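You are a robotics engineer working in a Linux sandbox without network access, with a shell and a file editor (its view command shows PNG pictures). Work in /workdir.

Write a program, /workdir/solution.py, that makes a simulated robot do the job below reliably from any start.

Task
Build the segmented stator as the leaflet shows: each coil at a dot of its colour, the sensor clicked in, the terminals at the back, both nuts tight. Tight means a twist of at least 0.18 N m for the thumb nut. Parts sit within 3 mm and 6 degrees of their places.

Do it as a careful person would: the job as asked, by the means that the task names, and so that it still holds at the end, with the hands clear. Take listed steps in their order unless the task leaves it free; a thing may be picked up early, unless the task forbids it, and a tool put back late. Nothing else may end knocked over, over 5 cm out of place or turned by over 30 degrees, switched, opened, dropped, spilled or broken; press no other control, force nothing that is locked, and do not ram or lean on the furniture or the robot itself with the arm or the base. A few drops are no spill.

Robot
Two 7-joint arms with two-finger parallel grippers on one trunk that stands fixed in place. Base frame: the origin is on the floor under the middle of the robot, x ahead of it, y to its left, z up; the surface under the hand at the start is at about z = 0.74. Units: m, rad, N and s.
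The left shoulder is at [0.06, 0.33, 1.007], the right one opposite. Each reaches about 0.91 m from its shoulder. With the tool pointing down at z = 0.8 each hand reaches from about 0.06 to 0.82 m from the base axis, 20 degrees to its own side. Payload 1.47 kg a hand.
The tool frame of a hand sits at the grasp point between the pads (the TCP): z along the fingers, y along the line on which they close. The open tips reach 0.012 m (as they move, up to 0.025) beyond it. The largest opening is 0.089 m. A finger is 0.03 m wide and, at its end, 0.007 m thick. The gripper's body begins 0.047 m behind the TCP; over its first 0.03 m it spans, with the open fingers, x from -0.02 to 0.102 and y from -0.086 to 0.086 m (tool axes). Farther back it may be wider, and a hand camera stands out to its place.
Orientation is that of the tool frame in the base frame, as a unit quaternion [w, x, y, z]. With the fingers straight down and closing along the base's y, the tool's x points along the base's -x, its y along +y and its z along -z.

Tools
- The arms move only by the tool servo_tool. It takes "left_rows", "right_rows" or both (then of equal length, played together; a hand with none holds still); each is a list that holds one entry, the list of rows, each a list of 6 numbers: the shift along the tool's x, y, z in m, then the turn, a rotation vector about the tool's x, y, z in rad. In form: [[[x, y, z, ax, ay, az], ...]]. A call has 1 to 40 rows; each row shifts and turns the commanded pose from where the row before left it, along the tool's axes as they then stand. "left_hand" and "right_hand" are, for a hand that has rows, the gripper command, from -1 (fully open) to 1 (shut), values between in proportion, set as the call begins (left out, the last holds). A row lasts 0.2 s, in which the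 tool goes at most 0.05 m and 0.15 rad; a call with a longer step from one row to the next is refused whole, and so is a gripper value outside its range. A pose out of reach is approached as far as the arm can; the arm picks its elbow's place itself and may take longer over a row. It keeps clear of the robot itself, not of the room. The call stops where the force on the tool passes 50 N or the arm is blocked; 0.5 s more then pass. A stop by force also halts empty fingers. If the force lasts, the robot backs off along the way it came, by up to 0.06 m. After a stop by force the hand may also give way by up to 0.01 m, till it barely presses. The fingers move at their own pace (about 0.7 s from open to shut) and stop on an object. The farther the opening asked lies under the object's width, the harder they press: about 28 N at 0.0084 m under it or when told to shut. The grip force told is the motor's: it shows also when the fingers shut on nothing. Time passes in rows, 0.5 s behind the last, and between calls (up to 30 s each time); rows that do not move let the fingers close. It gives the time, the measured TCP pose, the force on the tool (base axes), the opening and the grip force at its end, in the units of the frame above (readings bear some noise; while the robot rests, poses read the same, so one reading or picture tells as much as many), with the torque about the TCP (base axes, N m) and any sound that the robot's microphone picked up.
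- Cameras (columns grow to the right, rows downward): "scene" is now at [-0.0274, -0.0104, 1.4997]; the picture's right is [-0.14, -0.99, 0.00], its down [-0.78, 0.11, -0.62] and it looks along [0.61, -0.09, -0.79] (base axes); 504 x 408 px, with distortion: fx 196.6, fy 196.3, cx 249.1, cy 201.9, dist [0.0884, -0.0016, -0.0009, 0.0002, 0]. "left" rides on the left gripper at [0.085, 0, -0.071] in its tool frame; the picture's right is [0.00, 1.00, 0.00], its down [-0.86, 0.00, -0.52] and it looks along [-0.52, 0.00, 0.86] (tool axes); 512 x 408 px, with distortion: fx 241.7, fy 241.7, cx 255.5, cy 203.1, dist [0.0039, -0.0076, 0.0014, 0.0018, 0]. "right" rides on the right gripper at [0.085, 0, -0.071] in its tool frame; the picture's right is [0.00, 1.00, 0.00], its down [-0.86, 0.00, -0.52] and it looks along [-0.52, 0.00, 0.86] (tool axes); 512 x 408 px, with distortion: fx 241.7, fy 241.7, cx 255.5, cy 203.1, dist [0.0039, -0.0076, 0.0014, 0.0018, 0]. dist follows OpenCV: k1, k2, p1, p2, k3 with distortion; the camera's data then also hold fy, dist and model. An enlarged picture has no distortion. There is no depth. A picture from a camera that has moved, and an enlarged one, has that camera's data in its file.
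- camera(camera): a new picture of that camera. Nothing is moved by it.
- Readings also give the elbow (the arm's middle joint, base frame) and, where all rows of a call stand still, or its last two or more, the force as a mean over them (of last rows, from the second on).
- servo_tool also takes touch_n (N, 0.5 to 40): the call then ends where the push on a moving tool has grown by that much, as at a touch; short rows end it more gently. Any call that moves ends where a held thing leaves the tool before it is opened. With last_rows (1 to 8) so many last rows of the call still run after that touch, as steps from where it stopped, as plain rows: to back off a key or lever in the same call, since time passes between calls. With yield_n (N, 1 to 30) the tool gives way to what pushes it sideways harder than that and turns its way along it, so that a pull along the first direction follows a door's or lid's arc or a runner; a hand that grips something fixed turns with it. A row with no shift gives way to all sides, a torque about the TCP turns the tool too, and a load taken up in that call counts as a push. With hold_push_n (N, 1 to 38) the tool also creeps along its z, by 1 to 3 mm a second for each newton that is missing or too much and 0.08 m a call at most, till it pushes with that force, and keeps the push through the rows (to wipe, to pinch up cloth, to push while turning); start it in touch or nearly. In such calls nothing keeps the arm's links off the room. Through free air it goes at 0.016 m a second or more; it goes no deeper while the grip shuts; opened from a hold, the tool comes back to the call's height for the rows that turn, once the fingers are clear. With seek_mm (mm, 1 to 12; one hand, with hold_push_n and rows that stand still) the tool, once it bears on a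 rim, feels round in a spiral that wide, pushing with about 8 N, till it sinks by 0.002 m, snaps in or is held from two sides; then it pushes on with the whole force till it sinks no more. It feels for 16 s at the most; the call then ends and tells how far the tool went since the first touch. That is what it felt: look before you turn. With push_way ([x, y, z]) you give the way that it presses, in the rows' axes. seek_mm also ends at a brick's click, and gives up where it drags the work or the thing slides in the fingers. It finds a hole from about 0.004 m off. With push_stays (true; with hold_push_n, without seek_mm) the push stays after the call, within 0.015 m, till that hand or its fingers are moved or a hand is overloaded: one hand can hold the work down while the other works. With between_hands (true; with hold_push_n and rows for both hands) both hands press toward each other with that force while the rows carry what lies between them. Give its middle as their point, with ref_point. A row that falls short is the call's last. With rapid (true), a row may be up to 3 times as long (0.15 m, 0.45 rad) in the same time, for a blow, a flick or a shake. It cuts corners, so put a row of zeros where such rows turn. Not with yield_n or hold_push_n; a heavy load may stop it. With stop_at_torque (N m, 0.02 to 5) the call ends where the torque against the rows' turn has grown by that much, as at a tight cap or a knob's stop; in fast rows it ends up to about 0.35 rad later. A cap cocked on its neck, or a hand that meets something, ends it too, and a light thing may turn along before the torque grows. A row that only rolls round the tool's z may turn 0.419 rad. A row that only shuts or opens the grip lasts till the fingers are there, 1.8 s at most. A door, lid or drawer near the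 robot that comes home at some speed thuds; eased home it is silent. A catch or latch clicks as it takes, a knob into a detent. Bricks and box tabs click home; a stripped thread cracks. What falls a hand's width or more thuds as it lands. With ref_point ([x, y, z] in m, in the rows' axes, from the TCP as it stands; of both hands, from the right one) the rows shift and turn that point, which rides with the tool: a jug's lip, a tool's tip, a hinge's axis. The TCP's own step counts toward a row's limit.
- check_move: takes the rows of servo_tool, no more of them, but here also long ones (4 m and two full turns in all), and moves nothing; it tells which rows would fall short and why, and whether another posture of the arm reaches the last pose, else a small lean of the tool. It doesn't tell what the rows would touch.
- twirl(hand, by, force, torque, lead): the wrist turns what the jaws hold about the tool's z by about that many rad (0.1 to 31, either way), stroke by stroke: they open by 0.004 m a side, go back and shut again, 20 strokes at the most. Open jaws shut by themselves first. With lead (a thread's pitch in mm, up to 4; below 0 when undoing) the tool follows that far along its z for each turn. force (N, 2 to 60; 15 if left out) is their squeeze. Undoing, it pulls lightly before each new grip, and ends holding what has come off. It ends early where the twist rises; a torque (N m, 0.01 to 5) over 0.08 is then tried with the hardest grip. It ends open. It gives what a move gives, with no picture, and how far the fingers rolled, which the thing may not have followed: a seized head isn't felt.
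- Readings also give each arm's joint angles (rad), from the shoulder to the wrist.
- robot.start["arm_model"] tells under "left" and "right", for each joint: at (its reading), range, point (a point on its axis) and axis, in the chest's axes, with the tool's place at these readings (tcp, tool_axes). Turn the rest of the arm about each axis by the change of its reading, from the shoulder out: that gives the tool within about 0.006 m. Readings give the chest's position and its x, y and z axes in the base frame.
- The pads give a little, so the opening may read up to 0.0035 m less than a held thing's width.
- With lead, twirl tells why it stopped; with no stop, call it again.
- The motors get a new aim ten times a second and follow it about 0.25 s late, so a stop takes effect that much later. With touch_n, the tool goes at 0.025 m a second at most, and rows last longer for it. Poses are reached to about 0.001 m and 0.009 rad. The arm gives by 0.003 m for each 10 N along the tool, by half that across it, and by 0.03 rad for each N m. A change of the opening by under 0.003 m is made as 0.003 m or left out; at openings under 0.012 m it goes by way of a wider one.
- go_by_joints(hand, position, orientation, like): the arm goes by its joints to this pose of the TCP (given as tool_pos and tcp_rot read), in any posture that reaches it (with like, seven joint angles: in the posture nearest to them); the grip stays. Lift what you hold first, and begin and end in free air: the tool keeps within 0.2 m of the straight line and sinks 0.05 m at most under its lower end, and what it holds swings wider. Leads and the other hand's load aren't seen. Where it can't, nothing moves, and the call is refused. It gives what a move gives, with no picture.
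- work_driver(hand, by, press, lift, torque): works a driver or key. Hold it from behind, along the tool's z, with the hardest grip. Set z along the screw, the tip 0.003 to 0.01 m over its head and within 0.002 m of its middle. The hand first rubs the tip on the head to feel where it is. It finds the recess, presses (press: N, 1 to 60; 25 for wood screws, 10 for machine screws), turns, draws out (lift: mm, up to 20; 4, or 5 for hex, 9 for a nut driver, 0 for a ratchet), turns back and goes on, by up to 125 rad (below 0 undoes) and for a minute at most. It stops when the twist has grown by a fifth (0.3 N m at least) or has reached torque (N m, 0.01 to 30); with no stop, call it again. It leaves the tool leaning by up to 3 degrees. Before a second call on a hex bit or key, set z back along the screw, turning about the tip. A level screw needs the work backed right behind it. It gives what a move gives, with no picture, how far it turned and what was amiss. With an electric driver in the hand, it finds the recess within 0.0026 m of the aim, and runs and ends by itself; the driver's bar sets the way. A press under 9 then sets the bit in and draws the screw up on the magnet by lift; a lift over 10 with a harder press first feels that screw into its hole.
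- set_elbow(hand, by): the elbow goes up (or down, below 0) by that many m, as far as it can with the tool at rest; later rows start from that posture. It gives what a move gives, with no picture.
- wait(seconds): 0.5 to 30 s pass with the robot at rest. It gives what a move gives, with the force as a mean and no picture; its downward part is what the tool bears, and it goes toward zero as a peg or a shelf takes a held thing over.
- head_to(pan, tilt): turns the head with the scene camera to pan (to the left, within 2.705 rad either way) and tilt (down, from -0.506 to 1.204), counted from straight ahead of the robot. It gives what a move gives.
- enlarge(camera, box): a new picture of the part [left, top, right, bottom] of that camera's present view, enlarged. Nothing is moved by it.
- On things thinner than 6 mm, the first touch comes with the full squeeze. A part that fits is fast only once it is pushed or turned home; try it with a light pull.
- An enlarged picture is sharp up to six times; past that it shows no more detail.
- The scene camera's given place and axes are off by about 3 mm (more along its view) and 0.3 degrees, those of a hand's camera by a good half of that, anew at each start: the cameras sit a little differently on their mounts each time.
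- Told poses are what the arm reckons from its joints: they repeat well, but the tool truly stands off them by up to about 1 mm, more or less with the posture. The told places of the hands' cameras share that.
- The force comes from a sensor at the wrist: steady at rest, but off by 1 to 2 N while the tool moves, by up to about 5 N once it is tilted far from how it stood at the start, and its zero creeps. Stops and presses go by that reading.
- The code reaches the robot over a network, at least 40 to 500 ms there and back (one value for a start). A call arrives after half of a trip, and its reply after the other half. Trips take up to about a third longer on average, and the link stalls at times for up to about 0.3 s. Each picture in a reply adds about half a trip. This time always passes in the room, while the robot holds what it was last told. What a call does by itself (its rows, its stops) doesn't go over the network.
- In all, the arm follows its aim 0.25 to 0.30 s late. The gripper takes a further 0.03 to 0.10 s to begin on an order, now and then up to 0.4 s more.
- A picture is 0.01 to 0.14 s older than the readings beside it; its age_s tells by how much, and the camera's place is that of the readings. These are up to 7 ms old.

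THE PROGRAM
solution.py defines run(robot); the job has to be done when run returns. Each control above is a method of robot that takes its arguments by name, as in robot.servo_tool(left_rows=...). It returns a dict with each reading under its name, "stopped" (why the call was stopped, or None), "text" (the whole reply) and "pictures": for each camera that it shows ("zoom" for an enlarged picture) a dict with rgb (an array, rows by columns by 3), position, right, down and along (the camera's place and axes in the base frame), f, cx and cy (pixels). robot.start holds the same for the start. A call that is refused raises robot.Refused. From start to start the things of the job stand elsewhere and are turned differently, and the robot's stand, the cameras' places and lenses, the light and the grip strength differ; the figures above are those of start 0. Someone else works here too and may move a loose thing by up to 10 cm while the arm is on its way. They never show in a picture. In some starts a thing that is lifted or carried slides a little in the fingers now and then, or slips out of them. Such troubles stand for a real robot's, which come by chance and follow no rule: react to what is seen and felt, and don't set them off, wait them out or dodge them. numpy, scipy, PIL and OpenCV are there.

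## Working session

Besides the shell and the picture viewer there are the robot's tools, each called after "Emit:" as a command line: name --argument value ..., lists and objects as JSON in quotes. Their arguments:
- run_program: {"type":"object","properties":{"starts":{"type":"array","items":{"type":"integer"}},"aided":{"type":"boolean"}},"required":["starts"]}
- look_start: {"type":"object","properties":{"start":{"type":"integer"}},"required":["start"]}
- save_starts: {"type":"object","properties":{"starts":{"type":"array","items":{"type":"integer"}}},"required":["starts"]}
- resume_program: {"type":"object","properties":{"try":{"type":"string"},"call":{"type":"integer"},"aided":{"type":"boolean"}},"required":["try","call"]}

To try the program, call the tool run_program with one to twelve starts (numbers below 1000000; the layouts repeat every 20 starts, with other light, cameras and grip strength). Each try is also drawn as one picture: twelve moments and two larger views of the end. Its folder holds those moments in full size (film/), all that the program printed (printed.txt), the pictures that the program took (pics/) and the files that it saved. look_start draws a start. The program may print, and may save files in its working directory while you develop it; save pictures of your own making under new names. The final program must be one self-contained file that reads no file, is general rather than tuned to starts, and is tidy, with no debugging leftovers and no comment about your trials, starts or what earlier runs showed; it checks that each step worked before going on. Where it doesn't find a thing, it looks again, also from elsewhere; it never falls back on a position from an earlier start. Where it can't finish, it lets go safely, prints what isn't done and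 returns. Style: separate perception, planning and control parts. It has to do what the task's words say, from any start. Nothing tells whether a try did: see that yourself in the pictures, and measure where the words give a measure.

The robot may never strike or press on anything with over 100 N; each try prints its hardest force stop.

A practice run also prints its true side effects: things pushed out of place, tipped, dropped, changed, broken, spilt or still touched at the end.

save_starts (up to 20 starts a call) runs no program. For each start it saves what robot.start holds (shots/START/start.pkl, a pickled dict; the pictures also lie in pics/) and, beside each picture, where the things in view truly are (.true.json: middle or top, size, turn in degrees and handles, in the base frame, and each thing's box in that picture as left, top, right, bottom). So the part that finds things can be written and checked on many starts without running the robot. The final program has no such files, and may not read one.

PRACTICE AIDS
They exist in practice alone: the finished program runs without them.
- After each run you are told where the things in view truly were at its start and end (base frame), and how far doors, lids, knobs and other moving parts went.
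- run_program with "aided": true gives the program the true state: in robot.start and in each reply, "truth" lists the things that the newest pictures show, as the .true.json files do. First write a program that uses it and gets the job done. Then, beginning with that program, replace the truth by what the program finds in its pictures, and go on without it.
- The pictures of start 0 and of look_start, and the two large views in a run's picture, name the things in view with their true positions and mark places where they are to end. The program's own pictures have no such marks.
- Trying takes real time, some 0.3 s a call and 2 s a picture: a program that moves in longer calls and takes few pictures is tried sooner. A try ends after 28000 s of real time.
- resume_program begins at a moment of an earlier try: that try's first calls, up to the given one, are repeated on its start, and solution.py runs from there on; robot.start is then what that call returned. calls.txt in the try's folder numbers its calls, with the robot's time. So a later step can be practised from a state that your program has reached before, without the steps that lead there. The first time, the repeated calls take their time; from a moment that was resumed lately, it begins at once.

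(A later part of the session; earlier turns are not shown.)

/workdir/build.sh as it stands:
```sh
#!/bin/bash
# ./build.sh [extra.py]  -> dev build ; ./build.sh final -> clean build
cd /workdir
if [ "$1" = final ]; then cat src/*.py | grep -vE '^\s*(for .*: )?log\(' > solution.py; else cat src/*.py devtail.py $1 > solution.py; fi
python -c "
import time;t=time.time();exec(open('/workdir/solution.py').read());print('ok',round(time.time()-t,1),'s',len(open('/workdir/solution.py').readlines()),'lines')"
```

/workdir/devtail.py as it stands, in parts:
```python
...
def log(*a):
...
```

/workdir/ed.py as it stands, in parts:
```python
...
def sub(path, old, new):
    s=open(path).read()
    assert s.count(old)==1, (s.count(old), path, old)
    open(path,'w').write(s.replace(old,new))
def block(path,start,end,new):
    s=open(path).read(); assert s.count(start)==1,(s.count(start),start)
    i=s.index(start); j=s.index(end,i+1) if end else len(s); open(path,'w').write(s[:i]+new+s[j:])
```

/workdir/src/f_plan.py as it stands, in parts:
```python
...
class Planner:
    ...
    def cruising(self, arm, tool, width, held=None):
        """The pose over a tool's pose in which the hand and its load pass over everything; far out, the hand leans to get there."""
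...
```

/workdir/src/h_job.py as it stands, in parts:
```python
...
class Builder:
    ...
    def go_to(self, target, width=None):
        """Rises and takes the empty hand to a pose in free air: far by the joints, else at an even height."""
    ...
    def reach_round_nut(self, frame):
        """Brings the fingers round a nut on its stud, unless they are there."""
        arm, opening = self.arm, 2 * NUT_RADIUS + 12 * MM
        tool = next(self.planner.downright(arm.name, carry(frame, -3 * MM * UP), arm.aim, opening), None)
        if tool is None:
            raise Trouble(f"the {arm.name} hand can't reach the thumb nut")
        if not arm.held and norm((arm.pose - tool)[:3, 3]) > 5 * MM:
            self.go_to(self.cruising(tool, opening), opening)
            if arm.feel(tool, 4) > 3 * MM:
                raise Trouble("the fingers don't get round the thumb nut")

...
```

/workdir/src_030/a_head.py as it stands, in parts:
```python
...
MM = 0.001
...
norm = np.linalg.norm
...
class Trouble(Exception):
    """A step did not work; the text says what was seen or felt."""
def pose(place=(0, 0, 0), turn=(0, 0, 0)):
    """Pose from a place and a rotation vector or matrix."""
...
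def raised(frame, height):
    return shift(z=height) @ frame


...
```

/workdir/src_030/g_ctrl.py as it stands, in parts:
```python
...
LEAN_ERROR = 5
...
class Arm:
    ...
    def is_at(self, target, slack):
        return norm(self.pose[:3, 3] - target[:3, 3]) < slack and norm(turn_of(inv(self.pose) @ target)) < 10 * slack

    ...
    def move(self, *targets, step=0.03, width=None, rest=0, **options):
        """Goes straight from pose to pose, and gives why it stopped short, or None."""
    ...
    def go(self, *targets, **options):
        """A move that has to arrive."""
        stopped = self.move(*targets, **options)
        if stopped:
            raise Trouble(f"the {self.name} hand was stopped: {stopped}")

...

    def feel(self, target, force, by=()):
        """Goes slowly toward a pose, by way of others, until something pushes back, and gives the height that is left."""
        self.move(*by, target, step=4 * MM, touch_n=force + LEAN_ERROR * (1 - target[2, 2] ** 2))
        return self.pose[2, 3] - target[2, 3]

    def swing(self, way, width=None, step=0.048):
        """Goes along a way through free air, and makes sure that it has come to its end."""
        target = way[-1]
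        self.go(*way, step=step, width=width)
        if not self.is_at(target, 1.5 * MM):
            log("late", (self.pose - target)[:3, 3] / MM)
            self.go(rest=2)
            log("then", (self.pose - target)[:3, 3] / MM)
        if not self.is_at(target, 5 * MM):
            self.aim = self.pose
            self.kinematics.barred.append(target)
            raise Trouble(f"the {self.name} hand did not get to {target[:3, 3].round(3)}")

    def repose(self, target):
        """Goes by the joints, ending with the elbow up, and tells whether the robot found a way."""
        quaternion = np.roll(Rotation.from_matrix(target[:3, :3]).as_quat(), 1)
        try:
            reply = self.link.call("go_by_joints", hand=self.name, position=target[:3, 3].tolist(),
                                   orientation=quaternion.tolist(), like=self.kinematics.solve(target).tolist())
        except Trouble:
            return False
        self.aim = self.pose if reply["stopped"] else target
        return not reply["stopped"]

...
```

```bash
cd /workdir && for d in runs/030* runs/026* runs/029*; do grep -B2 -A2 "then" $d/log.txt | cut -c1-150 | sed "s|^|${d:5} |" | grep -v 030_start409 | grep -E "then|grip|put"; done | head -70; grep -h -i -E "short|reach" runs/030*/texts.txt | cut -c1-220 | sed 's/[0-9.]\+/N/g' | sort | uniq -c | sort -rn | head
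```

```text
030_start402 [506 c310 v62] grip sensor left 1.00 1.42 left -0.06 width 14.10 [0.3, 0.0, 0.2] [1.36, 0.88, -0.34, 1.46, -0.15, 1.54, 2.62]
030_start402 [518 c314 v62] then [-0.22, -1.63, 0.39]
030_start411 [510 c306 v60] then [-1.25, -0.08, -1.24]
030_start411 [517 c309 v60] grip sensor right 1.00 1.42 left -1.04 width 14.00 [0.4, 1.3, 0.0] [0.63, -0.11, 0.97, 2.96, -0.93, 0.88, 2.81]
030_start413 [348 c206 v45] grip yellow coil left 0.00 1.25 left -0.01 width 24.10 [-0.5, -0.2, 0.2] [0.34, -0.16, 0.0, 2.73, -0.01, 0.57, 1.69]
030_start413 [355 c209 v45] then [1.13, 0.47, 0.61]
030_start413 [619 c365 v76] put [0.0, 0.0] height 2.50 left 1.13 [2.0, -0.5, 0.0] [-0.07, 0.09]
030_start413 [627 c370 v76] then [-0.04, -0.5, 1.35]
030_start413 [673 c402 v82] grip red ring right 0.00 0.12 left 0.7070 width 20.40 [-0.3, 0.1, 1.0] [-0.71, -0.05, 0.08, 2.74, 0.39, 0.45, 0.57]
030_start413 [679 c405 v82] then [0.18, 1.15, 0.69]
030_start413 [683 c409 v83] put [0.0, 0.0] height 0.00 left 0.7973 [0.1, 0.0, 0.4] [0.05, 1.33]
030_start416 [757 c429 v90] then [0.37, -0.07, -0.71]
030_start416 [766 c432 v91] then [0.38, 0.7, -2.23]
030_start416 [772 c435 v91] grip blue ring right 0.00 1.85 left -0.78 width 20.50 [-1.0, -0.4, 2.9] [-0.15, 0.92, -0.28, 1.23, 0.39, 1.11, 1.54]
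030_start417 [307 c146 v36] grip yellow coil left 0.00 0.00 left -0.01 width 23.90 [0.4, 0.0, 0.6] [0.45, 0.18, -0.0, 2.32, 0.01, 0.65, 2.04]
030_start417 [314 c149 v36] then [0.1, -0.24, -0.01]
030_start417 [658 c326 v62] put [0.0, 0.8] height 0.00 left 2.53 [0.5, 0.3, 0.6] [-1.6, 0.52]
030_start417 [667 c331 v62] then [1.09, -0.51, 0.35]
030_start418 [788 c452 v89] then [-1.47, -1.49, 0.6]
030_start418 [796 c459 v91] grip grey ring right 0.00 0.00 left -0.36 width 19.80 [0.2, -0.1, 0.1] [0.6, 0.78, 0.16, 1.46, -0.15, 0.91, 2.5]
030_start419 [1212 c571 v176] put [0.0, 0.0] height 0.00 left 1.63 [-0.4, 0.8, -0.8] [-0.4, -0.91]
030_start419 [1222 c576 v176] then [1.03, 1.84, -0.68]
030_start419 [1383 c642 v192] grip black ring right 0.00 0.12 left 0.66 width 20.00 [-0.2, 0.9, -0.7] [-1.53, -0.62, 1.8, 2.46, 0.93, 0.78, 1.19]
030_start419 [1392 c645 v192] then [-0.39, -1.78, 0.6]
030_start419 [1810 c803 v233] grip thumb nut left 0.00 0.00 left -0.02 width 25.90 [1.0, -0.1, -0.7] [0.92, 0.77, 0.06, 1.5, -0.06, 0.9, -1.77]
030_start419 [1816 c806 v233] then [0.21, -0.12, 0.04]
026_start300 [535 c285 v57] then [-1.4, 0.3, -1.9]
026_start300 [549 c294 v59] grip blue coil left 0.60 1.85 left -0.30 width 24.00 [-0.4, -0.4, -0.4] [0.11, 0.33, 0.13, 2.1, -0.06, 0.71, -1.31]
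026_start303 [572 c330 v63] grip black ring left 0.00 0.12 left 0.58 width 19.90 [0.0, -0.2, 1.1] [1.04, 1.13, 0.0, 0.82, 0.0, 1.19, -0.58]
026_start303 [581 c333 v63] then [-0.05, -0.18, 1.24]
026_start304 [808 c426 v89] grip yellow ring right 0.00 0.12 left -0.39 width 20.50 [0.0, -1.0, 1.6] [0.24, 0.64, 0.03, 1.71, -0.05, 0.8, -0.03]
026_start304 [814 c429 v89] then [-1.0, 0.56, -0.5]
026_start304 [818 c433 v90] put [0.0, 0.0] height 0.50 left -0.55 [-0.1, -3.1, 0.1] [-0.39, -0.14]
026_start305 [128 c66 v24] grip red coil left 0.60 0.60 left -0.37 width 24.00 [0.3, -0.1, 0.1] [0.6, -0.09, -0.02, 2.66, -0.02, 0.58, 2.43]
026_start305 [140 c70 v24] then [0.39, 0.21, -1.16]
026_start305 [702 c408 v81] then [1.21, 0.1, -0.86]
026_start305 [704 c411 v82] then [1.24, -0.53, -0.96]
026_start305 [706 c414 v83] then [1.17, -0.12, -0.84]
026_start305 [712 c417 v83] grip blue ring right 0.00 1.75 left -0.57 width 20.50 [0.0, -0.3, 0.3] [-0.53, 1.11, 0.44, 0.95, -0.29, 1.25, -2.68]
026_start305 [721 c420 v83] then [1.58, 0.34, -1.01]
026_start307 [738 c371 v81] TROUBLE the sensor can't be put in place as it is held
026_start307 [752 c375 v81] then [-2.63, 1.24, -1.69]
026_start307 [757 c379 v82] put [0.0, 0.0] height 2.00 left 0.36 [0.7, -1.6, 0.2] [-0.95, -0.01]
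026_start307 [819 c407 v85] then [51.12, 73.51, -5.57]
026_start307 [822 c409 v85] then [42.62, 126.92, -5.77]
026_start310 [256 c145 v36] grip yellow coil right 0.00 0.00 left -0.32 width 24.00 [-0.4, -0.3, 0.6] [0.66, 0.55, 0.03, 1.76, -0.02, 0.84, -0.87]
026_start310 [261 c148 v36] then [-0.12, 0.34, 0.08]
026_start310 [877 c496 v100] grip grey ring right 8.00 9.98 left -0.30 width 18.80 [1.0, -0.5, 0.9] [0.55, 1.11, 0.02, 1.34, -0.16, -0.18, 0.1]
026_start310 [886 c499 v100] then [0.44, -1.34, 0.74]
026_start310 [889 c503 v101] put [0.0, 0.0] height 0.00 left 4.32 [0.3, 0.3, 4.9] [0.94, -1.64]
026_start310 [892 c505 v101] put [0.0, 0.0] height 0.00 left 4.22 [-0.2, 0.6, 4.9] [1.14, -2.14]
026_start310 [899 c509 v101] then [0.74, -1.39, 1.13]
026_start310 [902 c512 v102] then [0.62, -1.5, 1.03]
026_start312 [708 c376 v71] grip red ring right 0.00 0.12 left 0.94 width 20.40 [-0.1, -0.5, 0.7] [-0.73, 0.17, -0.1, 2.44, 0.23, 0.63, 2.35]
026_start312 [730 c381 v71] then [0.28, 0.87, 0.67]
026_start312 [752 c395 v75] then [0.68, 0.72, 1.27]
026_start312 [758 c398 v75] grip yellow ring right 0.00 0.7561 left 0.51 width 20.40 [0.0, -0.4, 1.3] [-0.02, 0.59, -0.02, 1.79, -0.12, 0.87, 2.48]
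026_start314 [659 c343 v71] put [0.0, 0.0] height 0.00 left 1.76 [-0.2, -0.1, 0.1] [0.28, -0.4]
026_start314 [666 c347 v71] then [0.61, -0.35, -0.64]
026_start314 [804 c418 v83] then [-0.72, 1.34, 0.34]
026_start314 [807 c421 v84] then [-0.61, 1.63, 0.5]
026_start314 [813 c424 v84] grip yellow ring right 0.00 0.12 left 0.42 width 20.80 [-0.1, 0.2, 0.3] [-0.6, 0.47, 0.48, 2.05, -0.58, 0.75, -2.47]
026_start314 [822 c427 v84] then [-0.11, 1.28, 1.19]
026_start314 [825 c431 v85] put [0.0, 0.0] height 0.00 left 28.67 [-0.5, 0.2, 0.2] [-0.11, 1.14]
026_start314 [858 c457 v89] grip blue ring right 0.00 0.12 left 0.47 width 20.50 [0.0, 0.0, 0.4] [-0.65, 0.65, 0.04, 1.65, 0.18, 0.96, 0.12]
026_start314 [866 c460 v89] then [-0.12, 0.84, 0.65]
026_start314 [1150 c543 v112] then [0.35, 1.34, -0.26]
026_start314 [1156 c546 v112] grip thumb nut right 1.00 1.07 left -0.42 width 25.90 [0.1, 0.3, 0.3] [-0.19, 0.14, -0.19, 2.63, 0.49, 1.1, -2.92]
026_start314 [1163 c549 v112] then [0.09, 1.68, -0.52]
029_start115 [996 c406 v118] then [-8.83, -167.28, -54.22]
```

```bash
cd /workdir && cat runs/0[23]*/texts.txt | grep -i -E "^stopped|commanded" | cut -c1-330 | sed 's/[0-9][0-9.]*/N/g; s/left/ARM/g; s/right/ARM/g' | sort | uniq -c | sort -rn | head -20
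```

```text
    795 stopped in row N (ARM hand): the force on the tool changed by as much as was asked; the commanded pose now lies on the row's line, as far along as the tool got
     52 stopped in row N (ARM hand): the held thing ARM the tool; the commanded pose is now the measured one
     51 stopped: the twist at the wrist rose to the torque asked for
     12 stopped in row N (ARM hand): it sank and bears again, or is held from two sides; the commanded pose is now the measured one
      7 stopped: it turns too hard, or the strokes slip, at about N N m
      1 stopped: the grip shut on nothing
      1 stopped in row N (ARM hand): the force on the tool passed its limit at N N (the readings are from after the stop); the commanded pose is now the measured one
      1 stopped in row N (ARM hand): the arm was blocked (arm near the other arm); the commanded pose is now the measured one
```

```bash
cd /workdir && cat > e1.py <<'E'
from ed import *
sub(G,'''        self.move(*by, target, step=4 * MM, touch_n=force + LEAN_ERROR * (1 - target[2, 2] ** 2))
''','''        corners = [each[:3, 3] for each in (self.aim, *by, target)]
        stopped = self.move(*by, target, step=4 * MM, touch_n=force + LEAN_ERROR * (1 - target[2, 2] ** 2))
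        if stopped and "row's line" in stopped:
            line = np.linspace(corners[:-1], corners[1:], 200).reshape(-1, 3)
            turn = (target if self.is_at(target, 50 * MM, 0.02) else self.pose)[:3, :3]
            self.aim = pose(line[norm(line - self.pose[:3, 3], axis=1).argmin()], turn)
''')
E
cat ed.py; grep -n "TROUBLE" -B8 -A12 runs/030_start413/log.txt | cut -c1-190 | tail -40
```

```text
A,B,C,D,E,F,G,H=['/workdir/src/'+n+'.py' for n in 'a_head b_shapes c_view d_find e_kin f_plan g_ctrl h_job'.split()]
def sub(path, old, new):
    s=open(path).read()
    assert s.count(old)==1, (s.count(old), path, old)
    open(path,'w').write(s.replace(old,new))
def block(path,start,end,new):
    s=open(path).read(); assert s.count(start)==1,(s.count(start),start)
    i=s.index(start); j=s.index(end,i+1) if end else len(s); open(path,'w').write(s[:i]+new+s[j:])
113-[518 c312 v61] held 1.00 [1.28, 0.47, 0.7] [0.2, 4.04, 0.18] 13.60 [1.67, 0.42, -0.64, 2.14, -1.07, 0.52, 2.05]
114-[520 c314 v61] put [0.0, 0.0] height 0.00 left 18.82 [-0.4, -0.2, -0.1] [-0.29, 0.63]
115-[524 c316 v61] put [0.0, 0.0] height 0.00 left 18.42 [-0.4, 0.3, -0.2] [1.41, -1.07]
116-[526 c318 v61] put [0.8, 0.0] height 0.00 left 2.42 [-0.5, -0.3, 0.9] [-0.99, -0.47]
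117-[536 c324 v61] press -21.45 [-1.5, 0.7, 4.5] []
118:[536 c324 v61] TROUBLE the sensor is not felt in its socket
119-[550 c334 v65] check thumb nut <[292.8, -47.3, 753.3] y117.1 t0.7> [0.13, 0.05, 0.14]
120-[563 c342 v69] found sensor <[364.0, -100.6, 746.9] y-176.7 t89.3> 0.91 [0.3639, -0.1014, 0.7477]
121-[580 c350 v73] found thumb nut <[287.0, -47.3, 755.5] y-62.5 t0.2> 0.97 [0.2879, -0.0474, 0.7537]
122-[597 c355 v75] seen sensor <[365.1, -100.6, 746.1] y-176.1 t88.8> 0.95 [1.08, -0.04, -0.88]
123-[597 c355 v75] post <[322.1, -120.1, 763.7] y0.0 t0.0>
124-[609 c359 v75] grip sensor left 1.67 3.00 left 0.24 width 13.60 [-0.5, -0.4, -0.4] [0.61, 0.77, 0.21, 1.56, 0.3, 1.24, -2.44]
125-[616 c363 v76] held 0.7083 [0.5, 0.51, 1.15] [0.03, 0.06, -0.04] 13.60 [1.36, 0.41, -0.23, 2.13, -1.44, 0.78, -0.77]
126-[619 c365 v76] put [0.0, 0.0] height 2.50 left 1.13 [2.0, -0.5, 0.0] [-0.07, 0.09]
127-[626 c369 v76] late [-0.24, -0.9, 1.25]
128-[627 c370 v76] then [-0.04, -0.5, 1.35]
129-[631 c372 v76] press 0.8532 [-0.2, -0.2, 0.0] ['heard: snap']
130-[631 c372 v76] STATE black_ring
--
170-[796 c481 v99] put [0.0, 0.0] height 0.00 left 0.36 [1.0, 0.8, 0.9] [1.24, 0.46]
171-[856 c482 v99] twirl 20 <[494.8, -45.0, 864.3] y148.1 t179.2> None fingers rolled: 16.406 strokes: 6
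172-[856 c483 v100] nut 56.32 1.00
173-[915 c484 v100] twirl 18.99 <[495.0, -44.3, 863.1] y67.4 t179.2> None fingers rolled: 15.708 strokes: 6
174-[915 c485 v101] nut 53.84 1.00
175-[941 c486 v101] twirl 3.38 <[495.1, -44.5, 863.0] y-90.0 t179.0> None fingers rolled: 3.386 strokes: 3
176-[941 c487 v102] nut 53.23 0.99
177-[941 c487 v102] STATE right_thumb_nut
178:[942 c488 v102] TROUBLE no hand has room to take the thumb nut
179-[1024 c537 v126] found thumb nut <[243.8, -175.2, 751.5] y-135.5 t0.5> 0.8839 [0.246, -0.1845, 0.7565]
180-[1033 c542 v128] seen thumb nut <[243.4, -175.2, 751.6] y1.2 t1.3> 0.94 [-0.37, -0.05, 0.08]
181-[1033 c542 v128] post <[245.4, -178.7, 764.5] y0.0 t0.0>
182-[1042 c546 v128] grip thumb nut right 0.00 0.00 left 0.68 width 25.80 [-0.1, 0.4, 0.7] [0.69, -0.34, -0.0, 3.05, 0.05, 0.43, -0.12]
183-[1049 c550 v129] held 0.91 [0.61, -0.62, 1.12] [-0.18, -0.21, -0.0] 25.80 [0.48, 0.07, -0.14, 2.21, 0.01, 0.86, -0.19]
184-[1051 c552 v129] put [0.0, 0.0] height 0.00 left 0.52 [-2.0, 2.7, 1.4] [0.16, 0.93]
185-[1114 c553 v129] twirl 20 <[495.2, -175.9, 866.8] y-143.1 t179.6> None fingers rolled: 18.675 strokes: 7
186-[1114 c554 v130] nut 55.91 1.00
187-[1174 c555 v130] twirl 16.43 <[494.4, -176.8, 865.3] y73.7 t179.4> None fingers rolled: 15.533 strokes: 6
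188-[1174 c556 v131] nut 53.45 0.99
189-[1174 c556 v131] STATE tightening_the_right_nut
190-[1208 c557 v131] twirl 12 <[494.4, -176.0, 865.0] y22.6 t179.4> the twist at the wrist rose to the torque asked for fingers rolled: 4.503 strokes: 4
```

```bash
cd /workdir && cat > e1.py <<'E'
from ed import *
block(G,'    def feel(self','    def repose(self','''    def feel(self, target, force, by=()):
        """Shifts slowly toward a pose, by way of others, until something pushes back, and gives the height that is left."""
        corners = [each[:3, 3] for each in (self.aim, *by, target)]
        stopped = self.move(*by, target, step=4 * MM, touch_n=force + LEAN_ERROR * (1 - target[2, 2] ** 2))
        if stopped and "on the row's line" in stopped:
            line = np.linspace(corners[:-1], corners[1:], 300).reshape(-1, 3)
            self.aim = pose(line[norm(line - self.pose[:3, 3], axis=1).argmin()], target[:3, :3])
        return self.pose[2, 3] - target[2, 3]

    def swing(self, way, width=None, step=0.048):
        """Goes along a way through free air, and makes sure that it has come to its end."""
        target = way[-1]
        self.go(*way, step=step, width=width)
        if not self.is_at(target, 1.5 * MM):
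            self.go(rest=2)
        if not self.is_at(target, 1.5 * MM):
            log("late", (self.pose - target)[:3, 3] / MM)
            self.aim = self.pose
            if not self.is_at(target, 5 * MM):
                self.kinematics.barred.append(target)
                raise Trouble(f"the {self.name} hand did not get to {target[:3, 3].round(3)}")
            self.go(target)
            log("then", (self.pose - target)[:3, 3] / MM)

''')
sub(H,'''            self.go_to(self.cruising(tool, opening), opening)
            if arm.feel(tool, 4) > 3 * MM:''','''            self.go_to(self.cruising(tool, opening), opening)
            arm.go(raised(tool, 20 * MM))
            if arm.feel(tool, 4) > 3 * MM:''')
E
python e1.py && ./build.sh && grep -n "\.feel(" src/*.py
```

```text
ok 0.8 s 2407 lines
src/h_job.py:115:        left = arm.feel(raised(tool, -8 * MM), 3)
src/h_job.py:257:        left = arm.feel(tool, 4, [before] if tool[2, 2] > -0.98 else [])
src/h_job.py:332:                last, left = left, arm.feel(raised(tool, height or -MM), 5, creeping)
src/h_job.py:415:        left = arm.feel(raised(tool, -beyond), force) - beyond
src/h_job.py:502:            if arm.feel(tool, 4) > 3 * MM:
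```

Emit:
run_program --starts '[408,508,526,566,545,546,563,500,417,539]'

```text
start 408: the program ran to its end; ended at 1267 s after 519 calls; force stops 0; side effects: none; picture: runs/036_start408/film.png
truly, at the start (base frame, m): red coil segment middle [0.247, 0.151, 0.77], turned 4.0 degrees; red coil segment middle [0.251, 0.093, 0.77], turned 7.0 degrees; yellow coil segment middle [0.303, 0.155, 0.77], turned 1.0 degrees; yellow coil segment middle [0.307, 0.097, 0.77], turned 4.0 degrees; blue coil segment middle [0.359, 0.16, 0.77], turned -2.0 degrees; blue coil segment middle [0.363, 0.102, 0.77], turned 1.0 degrees; red coil segment middle [0.256, 0.035, 0.77], turned 10.0 degrees; red coil segment middle [0.261, -0.023, 0.77], turned 13.0 degrees; yellow coil segment middle [0.312, 0.04, 0.77], turned 7.0 degrees; yellow coil segment middle [0.316, -0.018, 0.77], turned 10.0 degrees; blue coil segment middle [0.368, 0.044, 0.77], turned 4.0 degrees; blue coil segment middle [0.372, -0.014, 0.77], turned 7.0 degrees; black bus ring middle [0.323, -0.452, 0.756], turned -94.0 degrees; red bus ring middle [0.316, -0.632, 0.768], turned -94.0 degrees; yellow bus ring middle [0.534, -0.451, 0.767], turned 162.0 degrees; blue bus ring middle [0.5, -0.742, 0.762], turned 110.0 degrees
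truly, at the end (base frame, m): red coil segment middle [0.473, -0.239, 0.778], turned -46.0 degrees; red coil segment middle [0.456, -0.248, 0.778], turned -75.0 degrees; yellow coil segment middle [0.484, -0.22, 0.778], turned -15.0 degrees; yellow coil segment middle [0.406, -0.22, 0.778], turned -166.0 degrees; blue coil segment middle [0.435, -0.248, 0.778], turned -105.0 degrees; blue coil segment middle [0.417, -0.238, 0.778], turned -135.0 degrees; red coil segment middle [0.417, -0.181, 0.778], turned 135.0 degrees; red coil segment middle [0.435, -0.172, 0.778], turned 105.0 degrees; yellow coil segment middle [0.407, -0.2, 0.778], turned 164.0 degrees; yellow coil segment middle [0.484, -0.199, 0.778], turned 15.0 degrees; blue coil segment middle [0.456, -0.172, 0.778], turned 75.0 degrees; blue coil segment middle [0.474, -0.182, 0.778], turned 44.0 degrees; black bus ring middle [0.445, -0.21, 0.806], turned -90.0 degrees; red bus ring middle [0.449, -0.209, 0.823], turned -90.0 degrees; yellow bus ring middle [0.454, -0.21, 0.828], turned -90.0 degrees; blue bus ring middle [0.45, -0.21, 0.833], turned -90.0 degrees
Trying again: the sensor has left the fingers.
The stator is built.

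start 508: the program ran to its end; ended at 1791 s after 728 calls; force stops 0; side effects: none; picture: runs/036_start508/film.png
truly, at the start (base frame, m): red coil segment middle [0.247, 0.151, 0.77], turned 4.0 degrees; red coil segment middle [0.251, 0.093, 0.77], turned 7.0 degrees; yellow coil segment middle [0.303, 0.155, 0.77], turned 1.0 degrees; yellow coil segment middle [0.307, 0.097, 0.77], turned 4.0 degrees; blue coil segment middle [0.359, 0.16, 0.77], turned -2.0 degrees; blue coil segment middle [0.363, 0.102, 0.77], turned 1.0 degrees; red coil segment middle [0.256, 0.035, 0.77], turned 10.0 degrees; red coil segment middle [0.261, -0.023, 0.77], turned 13.0 degrees; yellow coil segment middle [0.312, 0.04, 0.77], turned 7.0 degrees; yellow coil segment middle [0.316, -0.018, 0.77], turned 10.0 degrees; blue coil segment middle [0.368, 0.044, 0.77], turned 4.0 degrees; blue coil segment middle [0.372, -0.014, 0.77], turned 7.0 degrees; black bus ring middle [0.323, -0.452, 0.756], turned -94.0 degrees; red bus ring middle [0.316, -0.632, 0.768], turned -94.0 degrees; yellow bus ring middle [0.534, -0.451, 0.767], turned 162.0 degrees; blue bus ring middle [0.5, -0.742, 0.762], turned 110.0 degrees
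truly, at the end (base frame, m): red coil segment middle [0.474, -0.238, 0.778], turned -45.0 degrees; red coil segment middle [0.456, -0.249, 0.778], turned -75.0 degrees; yellow coil segment middle [0.484, -0.22, 0.778], turned -15.0 degrees; yellow coil segment middle [0.407, -0.22, 0.778], turned -165.0 degrees; blue coil segment middle [0.435, -0.248, 0.778], turned -104.0 degrees; blue coil segment middle [0.417, -0.239, 0.778], turned -135.0 degrees; red coil segment middle [0.417, -0.182, 0.778], turned 135.0 degrees; red coil segment middle [0.435, -0.171, 0.778], turned 106.0 degrees; yellow coil segment middle [0.406, -0.2, 0.778], turned 165.0 degrees; yellow coil segment middle [0.484, -0.2, 0.778], turned 15.0 degrees; blue coil segment middle [0.456, -0.171, 0.778], turned 75.0 degrees; blue coil segment middle [0.474, -0.182, 0.778], turned 45.0 degrees; black bus ring middle [0.445, -0.209, 0.806], turned -89.0 degrees; red bus ring middle [0.45, -0.209, 0.823], turned -89.0 degrees; yellow bus ring middle [0.454, -0.21, 0.828], turned -90.0 degrees; blue bus ring middle [0.45, -0.21, 0.833], turned -90.0 degrees
Trying again: the red coil has left the fingers.
Trying again: the red ring has left the fingers.
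Trying again: the blue ring has left the fingers.
Trying again: the blue ring has left the fingers.
Trying again: the fingers met something 7 mm over their place at the blue ring.
Trying again: the blue ring has left the fingers.
Trying again: the blue ring has left the fingers.
Trying again: the thumb nut has left the fingers.
Trying again: the thumb nut is no longer where it was seen.
The stator is built.

start 526: the program ran to its end; ended at 1603 s after 653 calls; force stops 0; side effects: none; picture: runs/036_start526/film.png
truly, at the start (base frame, m): red coil segment middle [0.363, 0.204, 0.77], turned -3.0 degrees; red coil segment middle [0.36, 0.146, 0.77], turned 0.0 degrees; yellow coil segment middle [0.418, 0.201, 0.77], turned -6.0 degrees; yellow coil segment middle [0.416, 0.143, 0.77], turned -3.0 degrees; blue coil segment middle [0.474, 0.199, 0.77], turned -9.0 degrees; blue coil segment middle [0.472, 0.141, 0.77], turned -6.0 degrees; red coil segment middle [0.357, 0.088, 0.77], turned 3.0 degrees; red coil segment middle [0.355, 0.03, 0.77], turned 6.0 degrees; yellow coil segment middle [0.413, 0.085, 0.77], turned 0.0 degrees; yellow coil segment middle [0.411, 0.027, 0.77], turned 3.0 degrees; blue coil segment middle [0.469, 0.083, 0.77], turned -3.0 degrees; blue coil segment middle [0.467, 0.025, 0.77], turned 0.0 degrees; black bus ring middle [0.419, -0.368, 0.756], turned -86.0 degrees; red bus ring middle [0.412, -0.59, 0.768], turned 103.0 degrees; yellow bus ring middle [0.628, -0.303, 0.764], turned -95.0 degrees; blue bus ring middle [0.602, -0.627, 0.762], turned 100.0 degrees
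truly, at the end (base frame, m): red coil segment middle [0.573, -0.189, 0.778], turned -46.0 degrees; red coil segment middle [0.555, -0.199, 0.778], turned -77.0 degrees; yellow coil segment middle [0.583, -0.17, 0.778], turned -15.0 degrees; yellow coil segment middle [0.507, -0.17, 0.778], turned -164.0 degrees; blue coil segment middle [0.535, -0.199, 0.778], turned -104.0 degrees; blue coil segment middle [0.517, -0.189, 0.778], turned -135.0 degrees; red coil segment middle [0.517, -0.132, 0.778], turned 136.0 degrees; red coil segment middle [0.535, -0.122, 0.778], turned 105.0 degrees; yellow coil segment middle [0.506, -0.149, 0.778], turned 165.0 degrees; yellow coil segment middle [0.583, -0.15, 0.778], turned 15.0 degrees; blue coil segment middle [0.573, -0.132, 0.778], turned 45.0 degrees; blue coil segment middle [0.556, -0.121, 0.778], turned 75.0 degrees; black bus ring middle [0.545, -0.161, 0.806], turned -90.0 degrees; red bus ring middle [0.55, -0.159, 0.823], turned -90.0 degrees; yellow bus ring middle [0.553, -0.16, 0.828], turned -90.0 degrees; blue bus ring middle [0.549, -0.16, 0.833], turned -90.0 degrees
Trying again: the blue coil has left the fingers.
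Trying again: the blue coil can't be put in place as it is held.
Trying again: the fingers closed to 0 mm at the blue coil.
Trying again: the blue coil is no longer where it was seen.
Trying again: the blue coil can't be put in place as it is held.
Trying again: the blue coil has left the fingers.
The stator is built.

start 566: the program ran to its end; ended at 1774 s after 655 calls; force stops 0; side effects: none; picture: runs/036_start566/film.png
truly, at the start (base frame, m): red coil segment middle [0.362, 0.204, 0.77], turned -3.0 degrees; red coil segment middle [0.36, 0.146, 0.77], turned 0.0 degrees; yellow coil segment middle [0.418, 0.201, 0.77], turned -6.0 degrees; yellow coil segment middle [0.416, 0.143, 0.77], turned -3.0 degrees; blue coil segment middle [0.474, 0.199, 0.77], turned -9.0 degrees; blue coil segment middle [0.472, 0.141, 0.77], turned -6.0 degrees; red coil segment middle [0.357, 0.088, 0.77], turned 3.0 degrees; red coil segment middle [0.355, 0.03, 0.77], turned 6.0 degrees; yellow coil segment middle [0.413, 0.085, 0.77], turned 0.0 degrees; yellow coil segment middle [0.411, 0.028, 0.77], turned 3.0 degrees; blue coil segment middle [0.469, 0.083, 0.77], turned -3.0 degrees; blue coil segment middle [0.467, 0.025, 0.77], turned 0.0 degrees; black bus ring middle [0.419, -0.368, 0.756], turned -86.0 degrees; red bus ring middle [0.412, -0.59, 0.768], turned 103.0 degrees; yellow bus ring middle [0.628, -0.303, 0.764], turned -95.0 degrees; blue bus ring middle [0.603, -0.627, 0.762], turned 100.0 degrees
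truly, at the end (base frame, m): red coil segment middle [0.573, -0.188, 0.778], turned -45.0 degrees; red coil segment middle [0.556, -0.199, 0.778], turned -75.0 degrees; yellow coil segment middle [0.584, -0.17, 0.778], turned -15.0 degrees; yellow coil segment middle [0.507, -0.17, 0.778], turned -165.0 degrees; blue coil segment middle [0.535, -0.199, 0.778], turned -104.0 degrees; blue coil segment middle [0.517, -0.188, 0.778], turned -135.0 degrees; red coil segment middle [0.517, -0.132, 0.778], turned 135.0 degrees; red coil segment middle [0.535, -0.122, 0.778], turned 105.0 degrees; yellow coil segment middle [0.507, -0.149, 0.778], turned 165.0 degrees; yellow coil segment middle [0.584, -0.149, 0.778], turned 15.0 degrees; blue coil segment middle [0.556, -0.121, 0.778], turned 75.0 degrees; blue coil segment middle [0.573, -0.132, 0.778], turned 45.0 degrees; black bus ring middle [0.546, -0.159, 0.806], turned -90.0 degrees; red bus ring middle [0.55, -0.161, 0.823], turned -90.0 degrees; yellow bus ring middle [0.554, -0.16, 0.828], turned -90.0 degrees; blue bus ring middle [0.551, -0.16, 0.833], turned -90.0 degrees
Trying again: the grey ring has left the fingers.
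Trying again: the thumb nut has left the fingers.
Trying again: the fingers met something 8 mm over their place at the thumb nut.
Trying again: the thumb nut is no longer where it was seen.
Trying again: the thumb nut can't be put in place as it is held.
Trying again: the thumb nut is no longer where it was seen.
The stator is built.

start 545: the program ran to its end; ended at 1321 s after 557 calls; force stops 0; side effects: none; picture: runs/036_start545/film.png
truly, at the start (base frame, m): red coil segment middle [0.337, 0.303, 0.77], turned 6.0 degrees; red coil segment middle [0.343, 0.246, 0.77], turned 9.0 degrees; yellow coil segment middle [0.392, 0.309, 0.77], turned 3.0 degrees; yellow coil segment middle [0.399, 0.252, 0.77], turned 6.0 degrees; blue coil segment middle [0.448, 0.316, 0.77], turned 0.0 degrees; blue coil segment middle [0.454, 0.258, 0.77], turned 3.0 degrees; red coil segment middle [0.349, 0.188, 0.77], turned 12.0 degrees; red coil segment middle [0.356, 0.13, 0.77], turned 15.0 degrees; yellow coil segment middle [0.405, 0.194, 0.77], turned 9.0 degrees; yellow coil segment middle [0.411, 0.136, 0.77], turned 12.0 degrees; blue coil segment middle [0.461, 0.2, 0.77], turned 6.0 degrees; blue coil segment middle [0.467, 0.143, 0.77], turned 9.0 degrees; black bus ring middle [0.424, -0.315, 0.756], turned -86.0 degrees; red bus ring middle [0.47, -0.553, 0.764], turned 1.0 degrees; yellow bus ring middle [0.62, -0.264, 0.765], turned 99.0 degrees; blue bus ring middle [0.678, -0.546, 0.763], turned 22.0 degrees
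truly, at the end (base frame, m): red coil segment middle [0.573, -0.089, 0.778], turned -45.0 degrees; red coil segment middle [0.556, -0.099, 0.778], turned -75.0 degrees; yellow coil segment middle [0.584, -0.07, 0.778], turned -15.0 degrees; yellow coil segment middle [0.507, -0.07, 0.778], turned -165.0 degrees; blue coil segment middle [0.535, -0.098, 0.778], turned -106.0 degrees; blue coil segment middle [0.517, -0.088, 0.778], turned -134.0 degrees; red coil segment middle [0.517, -0.032, 0.778], turned 135.0 degrees; red coil segment middle [0.535, -0.021, 0.778], turned 105.0 degrees; yellow coil segment middle [0.507, -0.05, 0.778], turned 165.0 degrees; yellow coil segment middle [0.584, -0.049, 0.778], turned 15.0 degrees; blue coil segment middle [0.556, -0.021, 0.778], turned 75.0 degrees; blue coil segment middle [0.574, -0.032, 0.778], turned 45.0 degrees; black bus ring middle [0.545, -0.06, 0.806], turned -90.0 degrees; red bus ring middle [0.549, -0.059, 0.823], turned -90.0 degrees; yellow bus ring middle [0.554, -0.059, 0.828], turned -90.0 degrees; blue bus ring middle [0.55, -0.059, 0.833], turned -90.0 degrees
Trying again: the fingers met something 6 mm over their place at the yellow ring.
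Trying again: the fingers closed to 0 mm at the thumb nut.
Trying again: the thumb nut is no longer where it was seen.
Trying again: the thumb nut stops 7 mm short of its place.
The stator is built.

start 546: the program ran to its end; ended at 1451 s after 580 calls; force stops 0; side effects: none; picture: runs/036_start546/film.png
truly, at the start (base frame, m): red coil segment middle [0.362, 0.204, 0.77], turned -3.0 degrees; red coil segment middle [0.36, 0.146, 0.77], turned 0.0 degrees; yellow coil segment middle [0.418, 0.201, 0.77], turned -6.0 degrees; yellow coil segment middle [0.416, 0.143, 0.77], turned -3.0 degrees; blue coil segment middle [0.474, 0.199, 0.77], turned -9.0 degrees; blue coil segment middle [0.472, 0.141, 0.77], turned -6.0 degrees; red coil segment middle [0.357, 0.088, 0.77], turned 3.0 degrees; red coil segment middle [0.355, 0.03, 0.77], turned 6.0 degrees; yellow coil segment middle [0.413, 0.085, 0.77], turned 0.0 degrees; yellow coil segment middle [0.411, 0.028, 0.77], turned 3.0 degrees; blue coil segment middle [0.469, 0.083, 0.77], turned -3.0 degrees; blue coil segment middle [0.467, 0.025, 0.77], turned 0.0 degrees; black bus ring middle [0.419, -0.368, 0.756], turned -86.0 degrees; red bus ring middle [0.412, -0.59, 0.768], turned 103.0 degrees; yellow bus ring middle [0.628, -0.303, 0.764], turned -95.0 degrees; blue bus ring middle [0.603, -0.627, 0.762], turned 100.0 degrees
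truly, at the end (base frame, m): red coil segment middle [0.574, -0.188, 0.778], turned -45.0 degrees; red coil segment middle [0.555, -0.199, 0.778], turned -76.0 degrees; yellow coil segment middle [0.583, -0.17, 0.778], turned -15.0 degrees; yellow coil segment middle [0.507, -0.17, 0.778], turned -166.0 degrees; blue coil segment middle [0.535, -0.198, 0.778], turned -106.0 degrees; blue coil segment middle [0.517, -0.188, 0.778], turned -135.0 degrees; red coil segment middle [0.517, -0.131, 0.778], turned 135.0 degrees; red coil segment middle [0.535, -0.121, 0.778], turned 104.0 degrees; yellow coil segment middle [0.507, -0.149, 0.778], turned 165.0 degrees; yellow coil segment middle [0.584, -0.15, 0.778], turned 15.0 degrees; blue coil segment middle [0.556, -0.121, 0.778], turned 75.0 degrees; blue coil segment middle [0.574, -0.132, 0.778], turned 46.0 degrees; black bus ring middle [0.545, -0.16, 0.806], turned -90.0 degrees; red bus ring middle [0.549, -0.16, 0.823], turned -90.0 degrees; yellow bus ring middle [0.553, -0.16, 0.828], turned -90.0 degrees; blue bus ring middle [0.55, -0.16, 0.833], turned -90.0 degrees
Trying again: the yellow coil has left the fingers.
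Trying again: the thumb nut has left the fingers.
Trying again: the thumb nut is no longer where it was seen.
The stator is built.

start 563: the program ran to its end; ended at 1221 s after 553 calls; force stops 0; side effects: none; picture: runs/036_start563/film.png
truly, at the start (base frame, m): red coil segment middle [0.333, 0.261, 0.77], turned 1.0 degrees; red coil segment middle [0.334, 0.203, 0.77], turned 4.0 degrees; yellow coil segment middle [0.389, 0.262, 0.77], turned -2.0 degrees; yellow coil segment middle [0.39, 0.204, 0.77], turned 1.0 degrees; blue coil segment middle [0.445, 0.263, 0.77], turned -5.0 degrees; blue coil segment middle [0.446, 0.205, 0.77], turned -2.0 degrees; red coil segment middle [0.334, 0.145, 0.77], turned 7.0 degrees; red coil segment middle [0.335, 0.087, 0.77], turned 10.0 degrees; yellow coil segment middle [0.39, 0.146, 0.77], turned 4.0 degrees; yellow coil segment middle [0.391, 0.088, 0.77], turned 7.0 degrees; blue coil segment middle [0.446, 0.147, 0.77], turned 1.0 degrees; blue coil segment middle [0.447, 0.089, 0.77], turned 4.0 degrees; black bus ring middle [0.463, -0.286, 0.756], turned -93.0 degrees; red bus ring middle [0.448, -0.493, 0.768], turned -45.0 degrees; yellow bus ring middle [0.613, -0.168, 0.764], turned -14.0 degrees; blue bus ring middle [0.685, -0.469, 0.766], turned 164.0 degrees
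truly, at the end (base frame, m): red coil segment middle [0.573, -0.089, 0.778], turned -44.0 degrees; red coil segment middle [0.556, -0.099, 0.778], turned -75.0 degrees; yellow coil segment middle [0.583, -0.07, 0.778], turned -15.0 degrees; yellow coil segment middle [0.506, -0.071, 0.778], turned -165.0 degrees; blue coil segment middle [0.535, -0.099, 0.778], turned -105.0 degrees; blue coil segment middle [0.517, -0.089, 0.778], turned -135.0 degrees; red coil segment middle [0.516, -0.032, 0.778], turned 135.0 degrees; red coil segment middle [0.535, -0.021, 0.778], turned 105.0 degrees; yellow coil segment middle [0.507, -0.049, 0.778], turned 165.0 degrees; yellow coil segment middle [0.584, -0.05, 0.778], turned 14.0 degrees; blue coil segment middle [0.555, -0.021, 0.778], turned 75.0 degrees; blue coil segment middle [0.574, -0.032, 0.778], turned 45.0 degrees; black bus ring middle [0.545, -0.06, 0.806], turned -90.0 degrees; red bus ring middle [0.55, -0.059, 0.823], turned -90.0 degrees; yellow bus ring middle [0.554, -0.059, 0.828], turned -90.0 degrees; blue bus ring middle [0.551, -0.06, 0.833], turned -90.0 degrees
Trying again: the thumb nut stops 7 mm short of its place.
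The stator is built.

start 500: the program ran to its end; ended at 1393 s after 563 calls; force stops 0; side effects: none; picture: runs/036_start500/film.png
truly, at the start (base frame, m): red coil segment middle [0.438, 0.334, 0.77], turned 0.0 degrees; red coil segment middle [0.437, 0.276, 0.77], turned 3.0 degrees; yellow coil segment middle [0.494, 0.333, 0.77], turned -3.0 degrees; yellow coil segment middle [0.493, 0.275, 0.77], turned 0.0 degrees; blue coil segment middle [0.55, 0.333, 0.77], turned -6.0 degrees; blue coil segment middle [0.549, 0.275, 0.77], turned -3.0 degrees; red coil segment middle [0.437, 0.218, 0.77], turned 6.0 degrees; red coil segment middle [0.437, 0.16, 0.77], turned 9.0 degrees; yellow coil segment middle [0.493, 0.217, 0.77], turned 3.0 degrees; yellow coil segment middle [0.493, 0.159, 0.77], turned 6.0 degrees; blue coil segment middle [0.549, 0.217, 0.77], turned 0.0 degrees; blue coil segment middle [0.549, 0.159, 0.77], turned 3.0 degrees; black bus ring middle [0.514, -0.223, 0.756], turned -85.0 degrees; red bus ring middle [0.494, -0.413, 0.768], turned -129.0 degrees; yellow bus ring middle [0.682, -0.207, 0.768], turned -85.0 degrees; blue bus ring middle [0.726, -0.485, 0.762], turned 95.0 degrees
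truly, at the end (base frame, m): red coil segment middle [0.674, -0.038, 0.778], turned -44.0 degrees; red coil segment middle [0.656, -0.048, 0.778], turned -75.0 degrees; yellow coil segment middle [0.684, -0.02, 0.778], turned -15.0 degrees; yellow coil segment middle [0.606, -0.02, 0.778], turned -166.0 degrees; blue coil segment middle [0.635, -0.048, 0.778], turned -105.0 degrees; blue coil segment middle [0.616, -0.038, 0.778], turned -135.0 degrees; red coil segment middle [0.617, 0.018, 0.778], turned 135.0 degrees; red coil segment middle [0.634, 0.029, 0.778], turned 105.0 degrees; yellow coil segment middle [0.606, 0.001, 0.778], turned 166.0 degrees; yellow coil segment middle [0.684, 0.0, 0.778], turned 15.0 degrees; blue coil segment middle [0.656, 0.028, 0.778], turned 75.0 degrees; blue coil segment middle [0.673, 0.018, 0.778], turned 45.0 degrees; black bus ring middle [0.646, -0.01, 0.806], turned -90.0 degrees; red bus ring middle [0.651, -0.01, 0.823], turned -90.0 degrees; yellow bus ring middle [0.654, -0.01, 0.828], turned -90.0 degrees; blue bus ring middle [0.65, -0.01, 0.833], turned -90.0 degrees
Trying again: the thumb nut is not seen on its stud.
Trying again: the right hand was stopped: stopped in row 3 (right hand): the held thing left the tool; the commanded pose is now the measured one.
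The stator is built.

start 417: the program ran to its end; ended at 1291 s after 472 calls; force stops 0; side effects: none; picture: runs/036_start417/film.png
truly, at the start (base frame, m): red coil segment middle [0.421, 0.313, 0.77], turned -5.0 degrees; red coil segment middle [0.417, 0.255, 0.77], turned -2.0 degrees; yellow coil segment middle [0.477, 0.309, 0.77], turned -8.0 degrees; yellow coil segment middle [0.472, 0.251, 0.77], turned -5.0 degrees; blue coil segment middle [0.533, 0.304, 0.77], turned -11.0 degrees; blue coil segment middle [0.528, 0.246, 0.77], turned -8.0 degrees; red coil segment middle [0.412, 0.198, 0.77], turned 1.0 degrees; red coil segment middle [0.407, 0.14, 0.77], turned 4.0 degrees; yellow coil segment middle [0.468, 0.193, 0.77], turned -2.0 degrees; yellow coil segment middle [0.463, 0.135, 0.77], turned 1.0 degrees; blue coil segment middle [0.524, 0.189, 0.77], turned -5.0 degrees; blue coil segment middle [0.519, 0.131, 0.77], turned -2.0 degrees; black bus ring middle [0.435, -0.302, 0.756], turned -88.0 degrees; red bus ring middle [0.423, -0.506, 0.768], turned -164.0 degrees; yellow bus ring middle [0.624, -0.246, 0.766], turned -16.0 degrees; blue bus ring middle [0.673, -0.547, 0.763], turned 29.0 degrees
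truly, at the end (base frame, m): red coil segment middle [0.623, -0.088, 0.778], turned -46.0 degrees; red coil segment middle [0.605, -0.099, 0.778], turned -75.0 degrees; yellow coil segment middle [0.633, -0.07, 0.778], turned -15.0 degrees; yellow coil segment middle [0.557, -0.07, 0.778], turned -164.0 degrees; blue coil segment middle [0.585, -0.099, 0.778], turned -105.0 degrees; blue coil segment middle [0.567, -0.089, 0.778], turned -135.0 degrees; red coil segment middle [0.567, -0.032, 0.778], turned 135.0 degrees; red coil segment middle [0.585, -0.021, 0.778], turned 106.0 degrees; yellow coil segment middle [0.556, -0.05, 0.778], turned 165.0 degrees; yellow coil segment middle [0.634, -0.05, 0.778], turned 15.0 degrees; blue coil segment middle [0.606, -0.021, 0.778], turned 75.0 degrees; blue coil segment middle [0.624, -0.032, 0.778], turned 45.0 degrees; black bus ring middle [0.595, -0.061, 0.806], turned 90.0 degrees; red bus ring middle [0.601, -0.06, 0.823], turned -90.0 degrees; yellow bus ring middle [0.604, -0.06, 0.828], turned -90.0 degrees; blue bus ring middle [0.601, -0.059, 0.833], turned -90.0 degrees
The stator is built.

start 539: the program ran to its end; ended at 1152 s after 608 calls; force stops 0; side effects: none; picture: runs/036_start539/film.png
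truly, at the start (base frame, m): red coil segment middle [0.425, 0.287, 0.77], turned -1.0 degrees; red coil segment middle [0.424, 0.229, 0.77], turned 2.0 degrees; yellow coil segment middle [0.481, 0.286, 0.77], turned -4.0 degrees; yellow coil segment middle [0.48, 0.228, 0.77], turned -1.0 degrees; blue coil segment middle [0.537, 0.285, 0.77], turned -7.0 degrees; blue coil segment middle [0.536, 0.227, 0.77], turned -4.0 degrees; red coil segment middle [0.423, 0.171, 0.77], turned 5.0 degrees; red coil segment middle [0.421, 0.113, 0.77], turned 8.0 degrees; yellow coil segment middle [0.479, 0.17, 0.77], turned 2.0 degrees; yellow coil segment middle [0.477, 0.112, 0.77], turned 5.0 degrees; blue coil segment middle [0.535, 0.169, 0.77], turned -1.0 degrees; blue coil segment middle [0.533, 0.111, 0.77], turned 2.0 degrees; black bus ring middle [0.488, -0.244, 0.756], turned -94.0 degrees; red bus ring middle [0.432, -0.463, 0.763], turned -21.0 degrees; yellow bus ring middle [0.689, -0.239, 0.768], turned 74.0 degrees; blue bus ring middle [0.666, -0.499, 0.765], turned -91.0 degrees
truly, at the end (base frame, m): red coil segment middle [0.623, -0.088, 0.778], turned -45.0 degrees; red coil segment middle [0.606, -0.099, 0.778], turned -76.0 degrees; yellow coil segment middle [0.634, -0.07, 0.778], turned -16.0 degrees; yellow coil segment middle [0.557, -0.07, 0.778], turned -165.0 degrees; blue coil segment middle [0.585, -0.098, 0.778], turned -105.0 degrees; blue coil segment middle [0.567, -0.088, 0.778], turned -135.0 degrees; red coil segment middle [0.567, -0.031, 0.778], turned 136.0 degrees; red coil segment middle [0.585, -0.021, 0.778], turned 106.0 degrees; yellow coil segment middle [0.556, -0.05, 0.778], turned 165.0 degrees; yellow coil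 segment middle [0.634, -0.05, 0.778], turned 15.0 degrees; blue coil segment middle [0.605, -0.021, 0.778], turned 75.0 degrees; blue coil segment middle [0.623, -0.032, 0.778], turned 45.0 degrees; black bus ring middle [0.596, -0.06, 0.806], turned 90.0 degrees; red bus ring middle [0.6, -0.061, 0.823], turned -90.0 degrees; yellow bus ring middle [0.604, -0.059, 0.828], turned -90.0 degrees; blue bus ring middle [0.6, -0.061, 0.833], turned -90.0 degrees
Trying again: the left hand did not get to [ 0.367 -0.179  0.886].
Trying again: the left hand did not get to [ 0.331 -0.119  0.896].
Trying again: the left hand did not get to [ 0.299 -0.162  0.896].
Trying again: the left hand did not get to [ 0.384 -0.111  0.896].
Trying again: the left hand did not get to [ 0.307 -0.215  0.896].
Trying again: the left hand did not get to [ 0.427 -0.143  0.896].
Trying again: the left hand did not get to [ 0.403 -0.239  0.896].
Trying again: the left hand did not get to [ 0.367 -0.179  0.886].
Trying again: the left hand did not get to [ 0.331 -0.119  0.896].
Trying again: the left hand did not get to [ 0.299 -0.162  0.896].
Trying again: the left hand did not get to [ 0.384 -0.111  0.896].
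Trying again: the left hand did not get to [ 0.427 -0.143  0.896].
Trying again: the left hand did not get to [ 0.403 -0.239  0.896].
Trying again: the left hand did not get to [ 0.307 -0.215  0.896].
Trying again: the left hand did not get to [ 0.367 -0.179  0.886].
Trying again: the left hand did not get to [ 0.331 -0.119  0.896].
Trying again: the left hand did not get to [ 0.299 -0.162  0.896].
Trying again: the left hand did not get to [ 0.384 -0.111  0.896].
Trying again: the left hand did not get to [ 0.307 -0.215  0.896].
Trying again: the left hand did not get to [ 0.403 -0.239  0.896].
Stopped: the thumb nut could not be fitted (the left hand did not get to [ 0.367 -0.179  0.886], the left hand did not get to [ 0.331 -0.119  0.896], the left hand did not get to [ 0.299 -0.162  0.896], the left hand did not get to [ 0.384 -0.111  0.896], the left hand did not get to [ 0.307 -0.215  0.896], the left hand did not get to [ 0.427 -0.143  0.896], the left hand did not get to [ 0.403 -0.239  0.896]).
While standing back: the left hand did not get to [0.25 0.66 1.08].
Not done: right thumb nut, tightening the right nut, tightening the left nut, checking the right nut.
```

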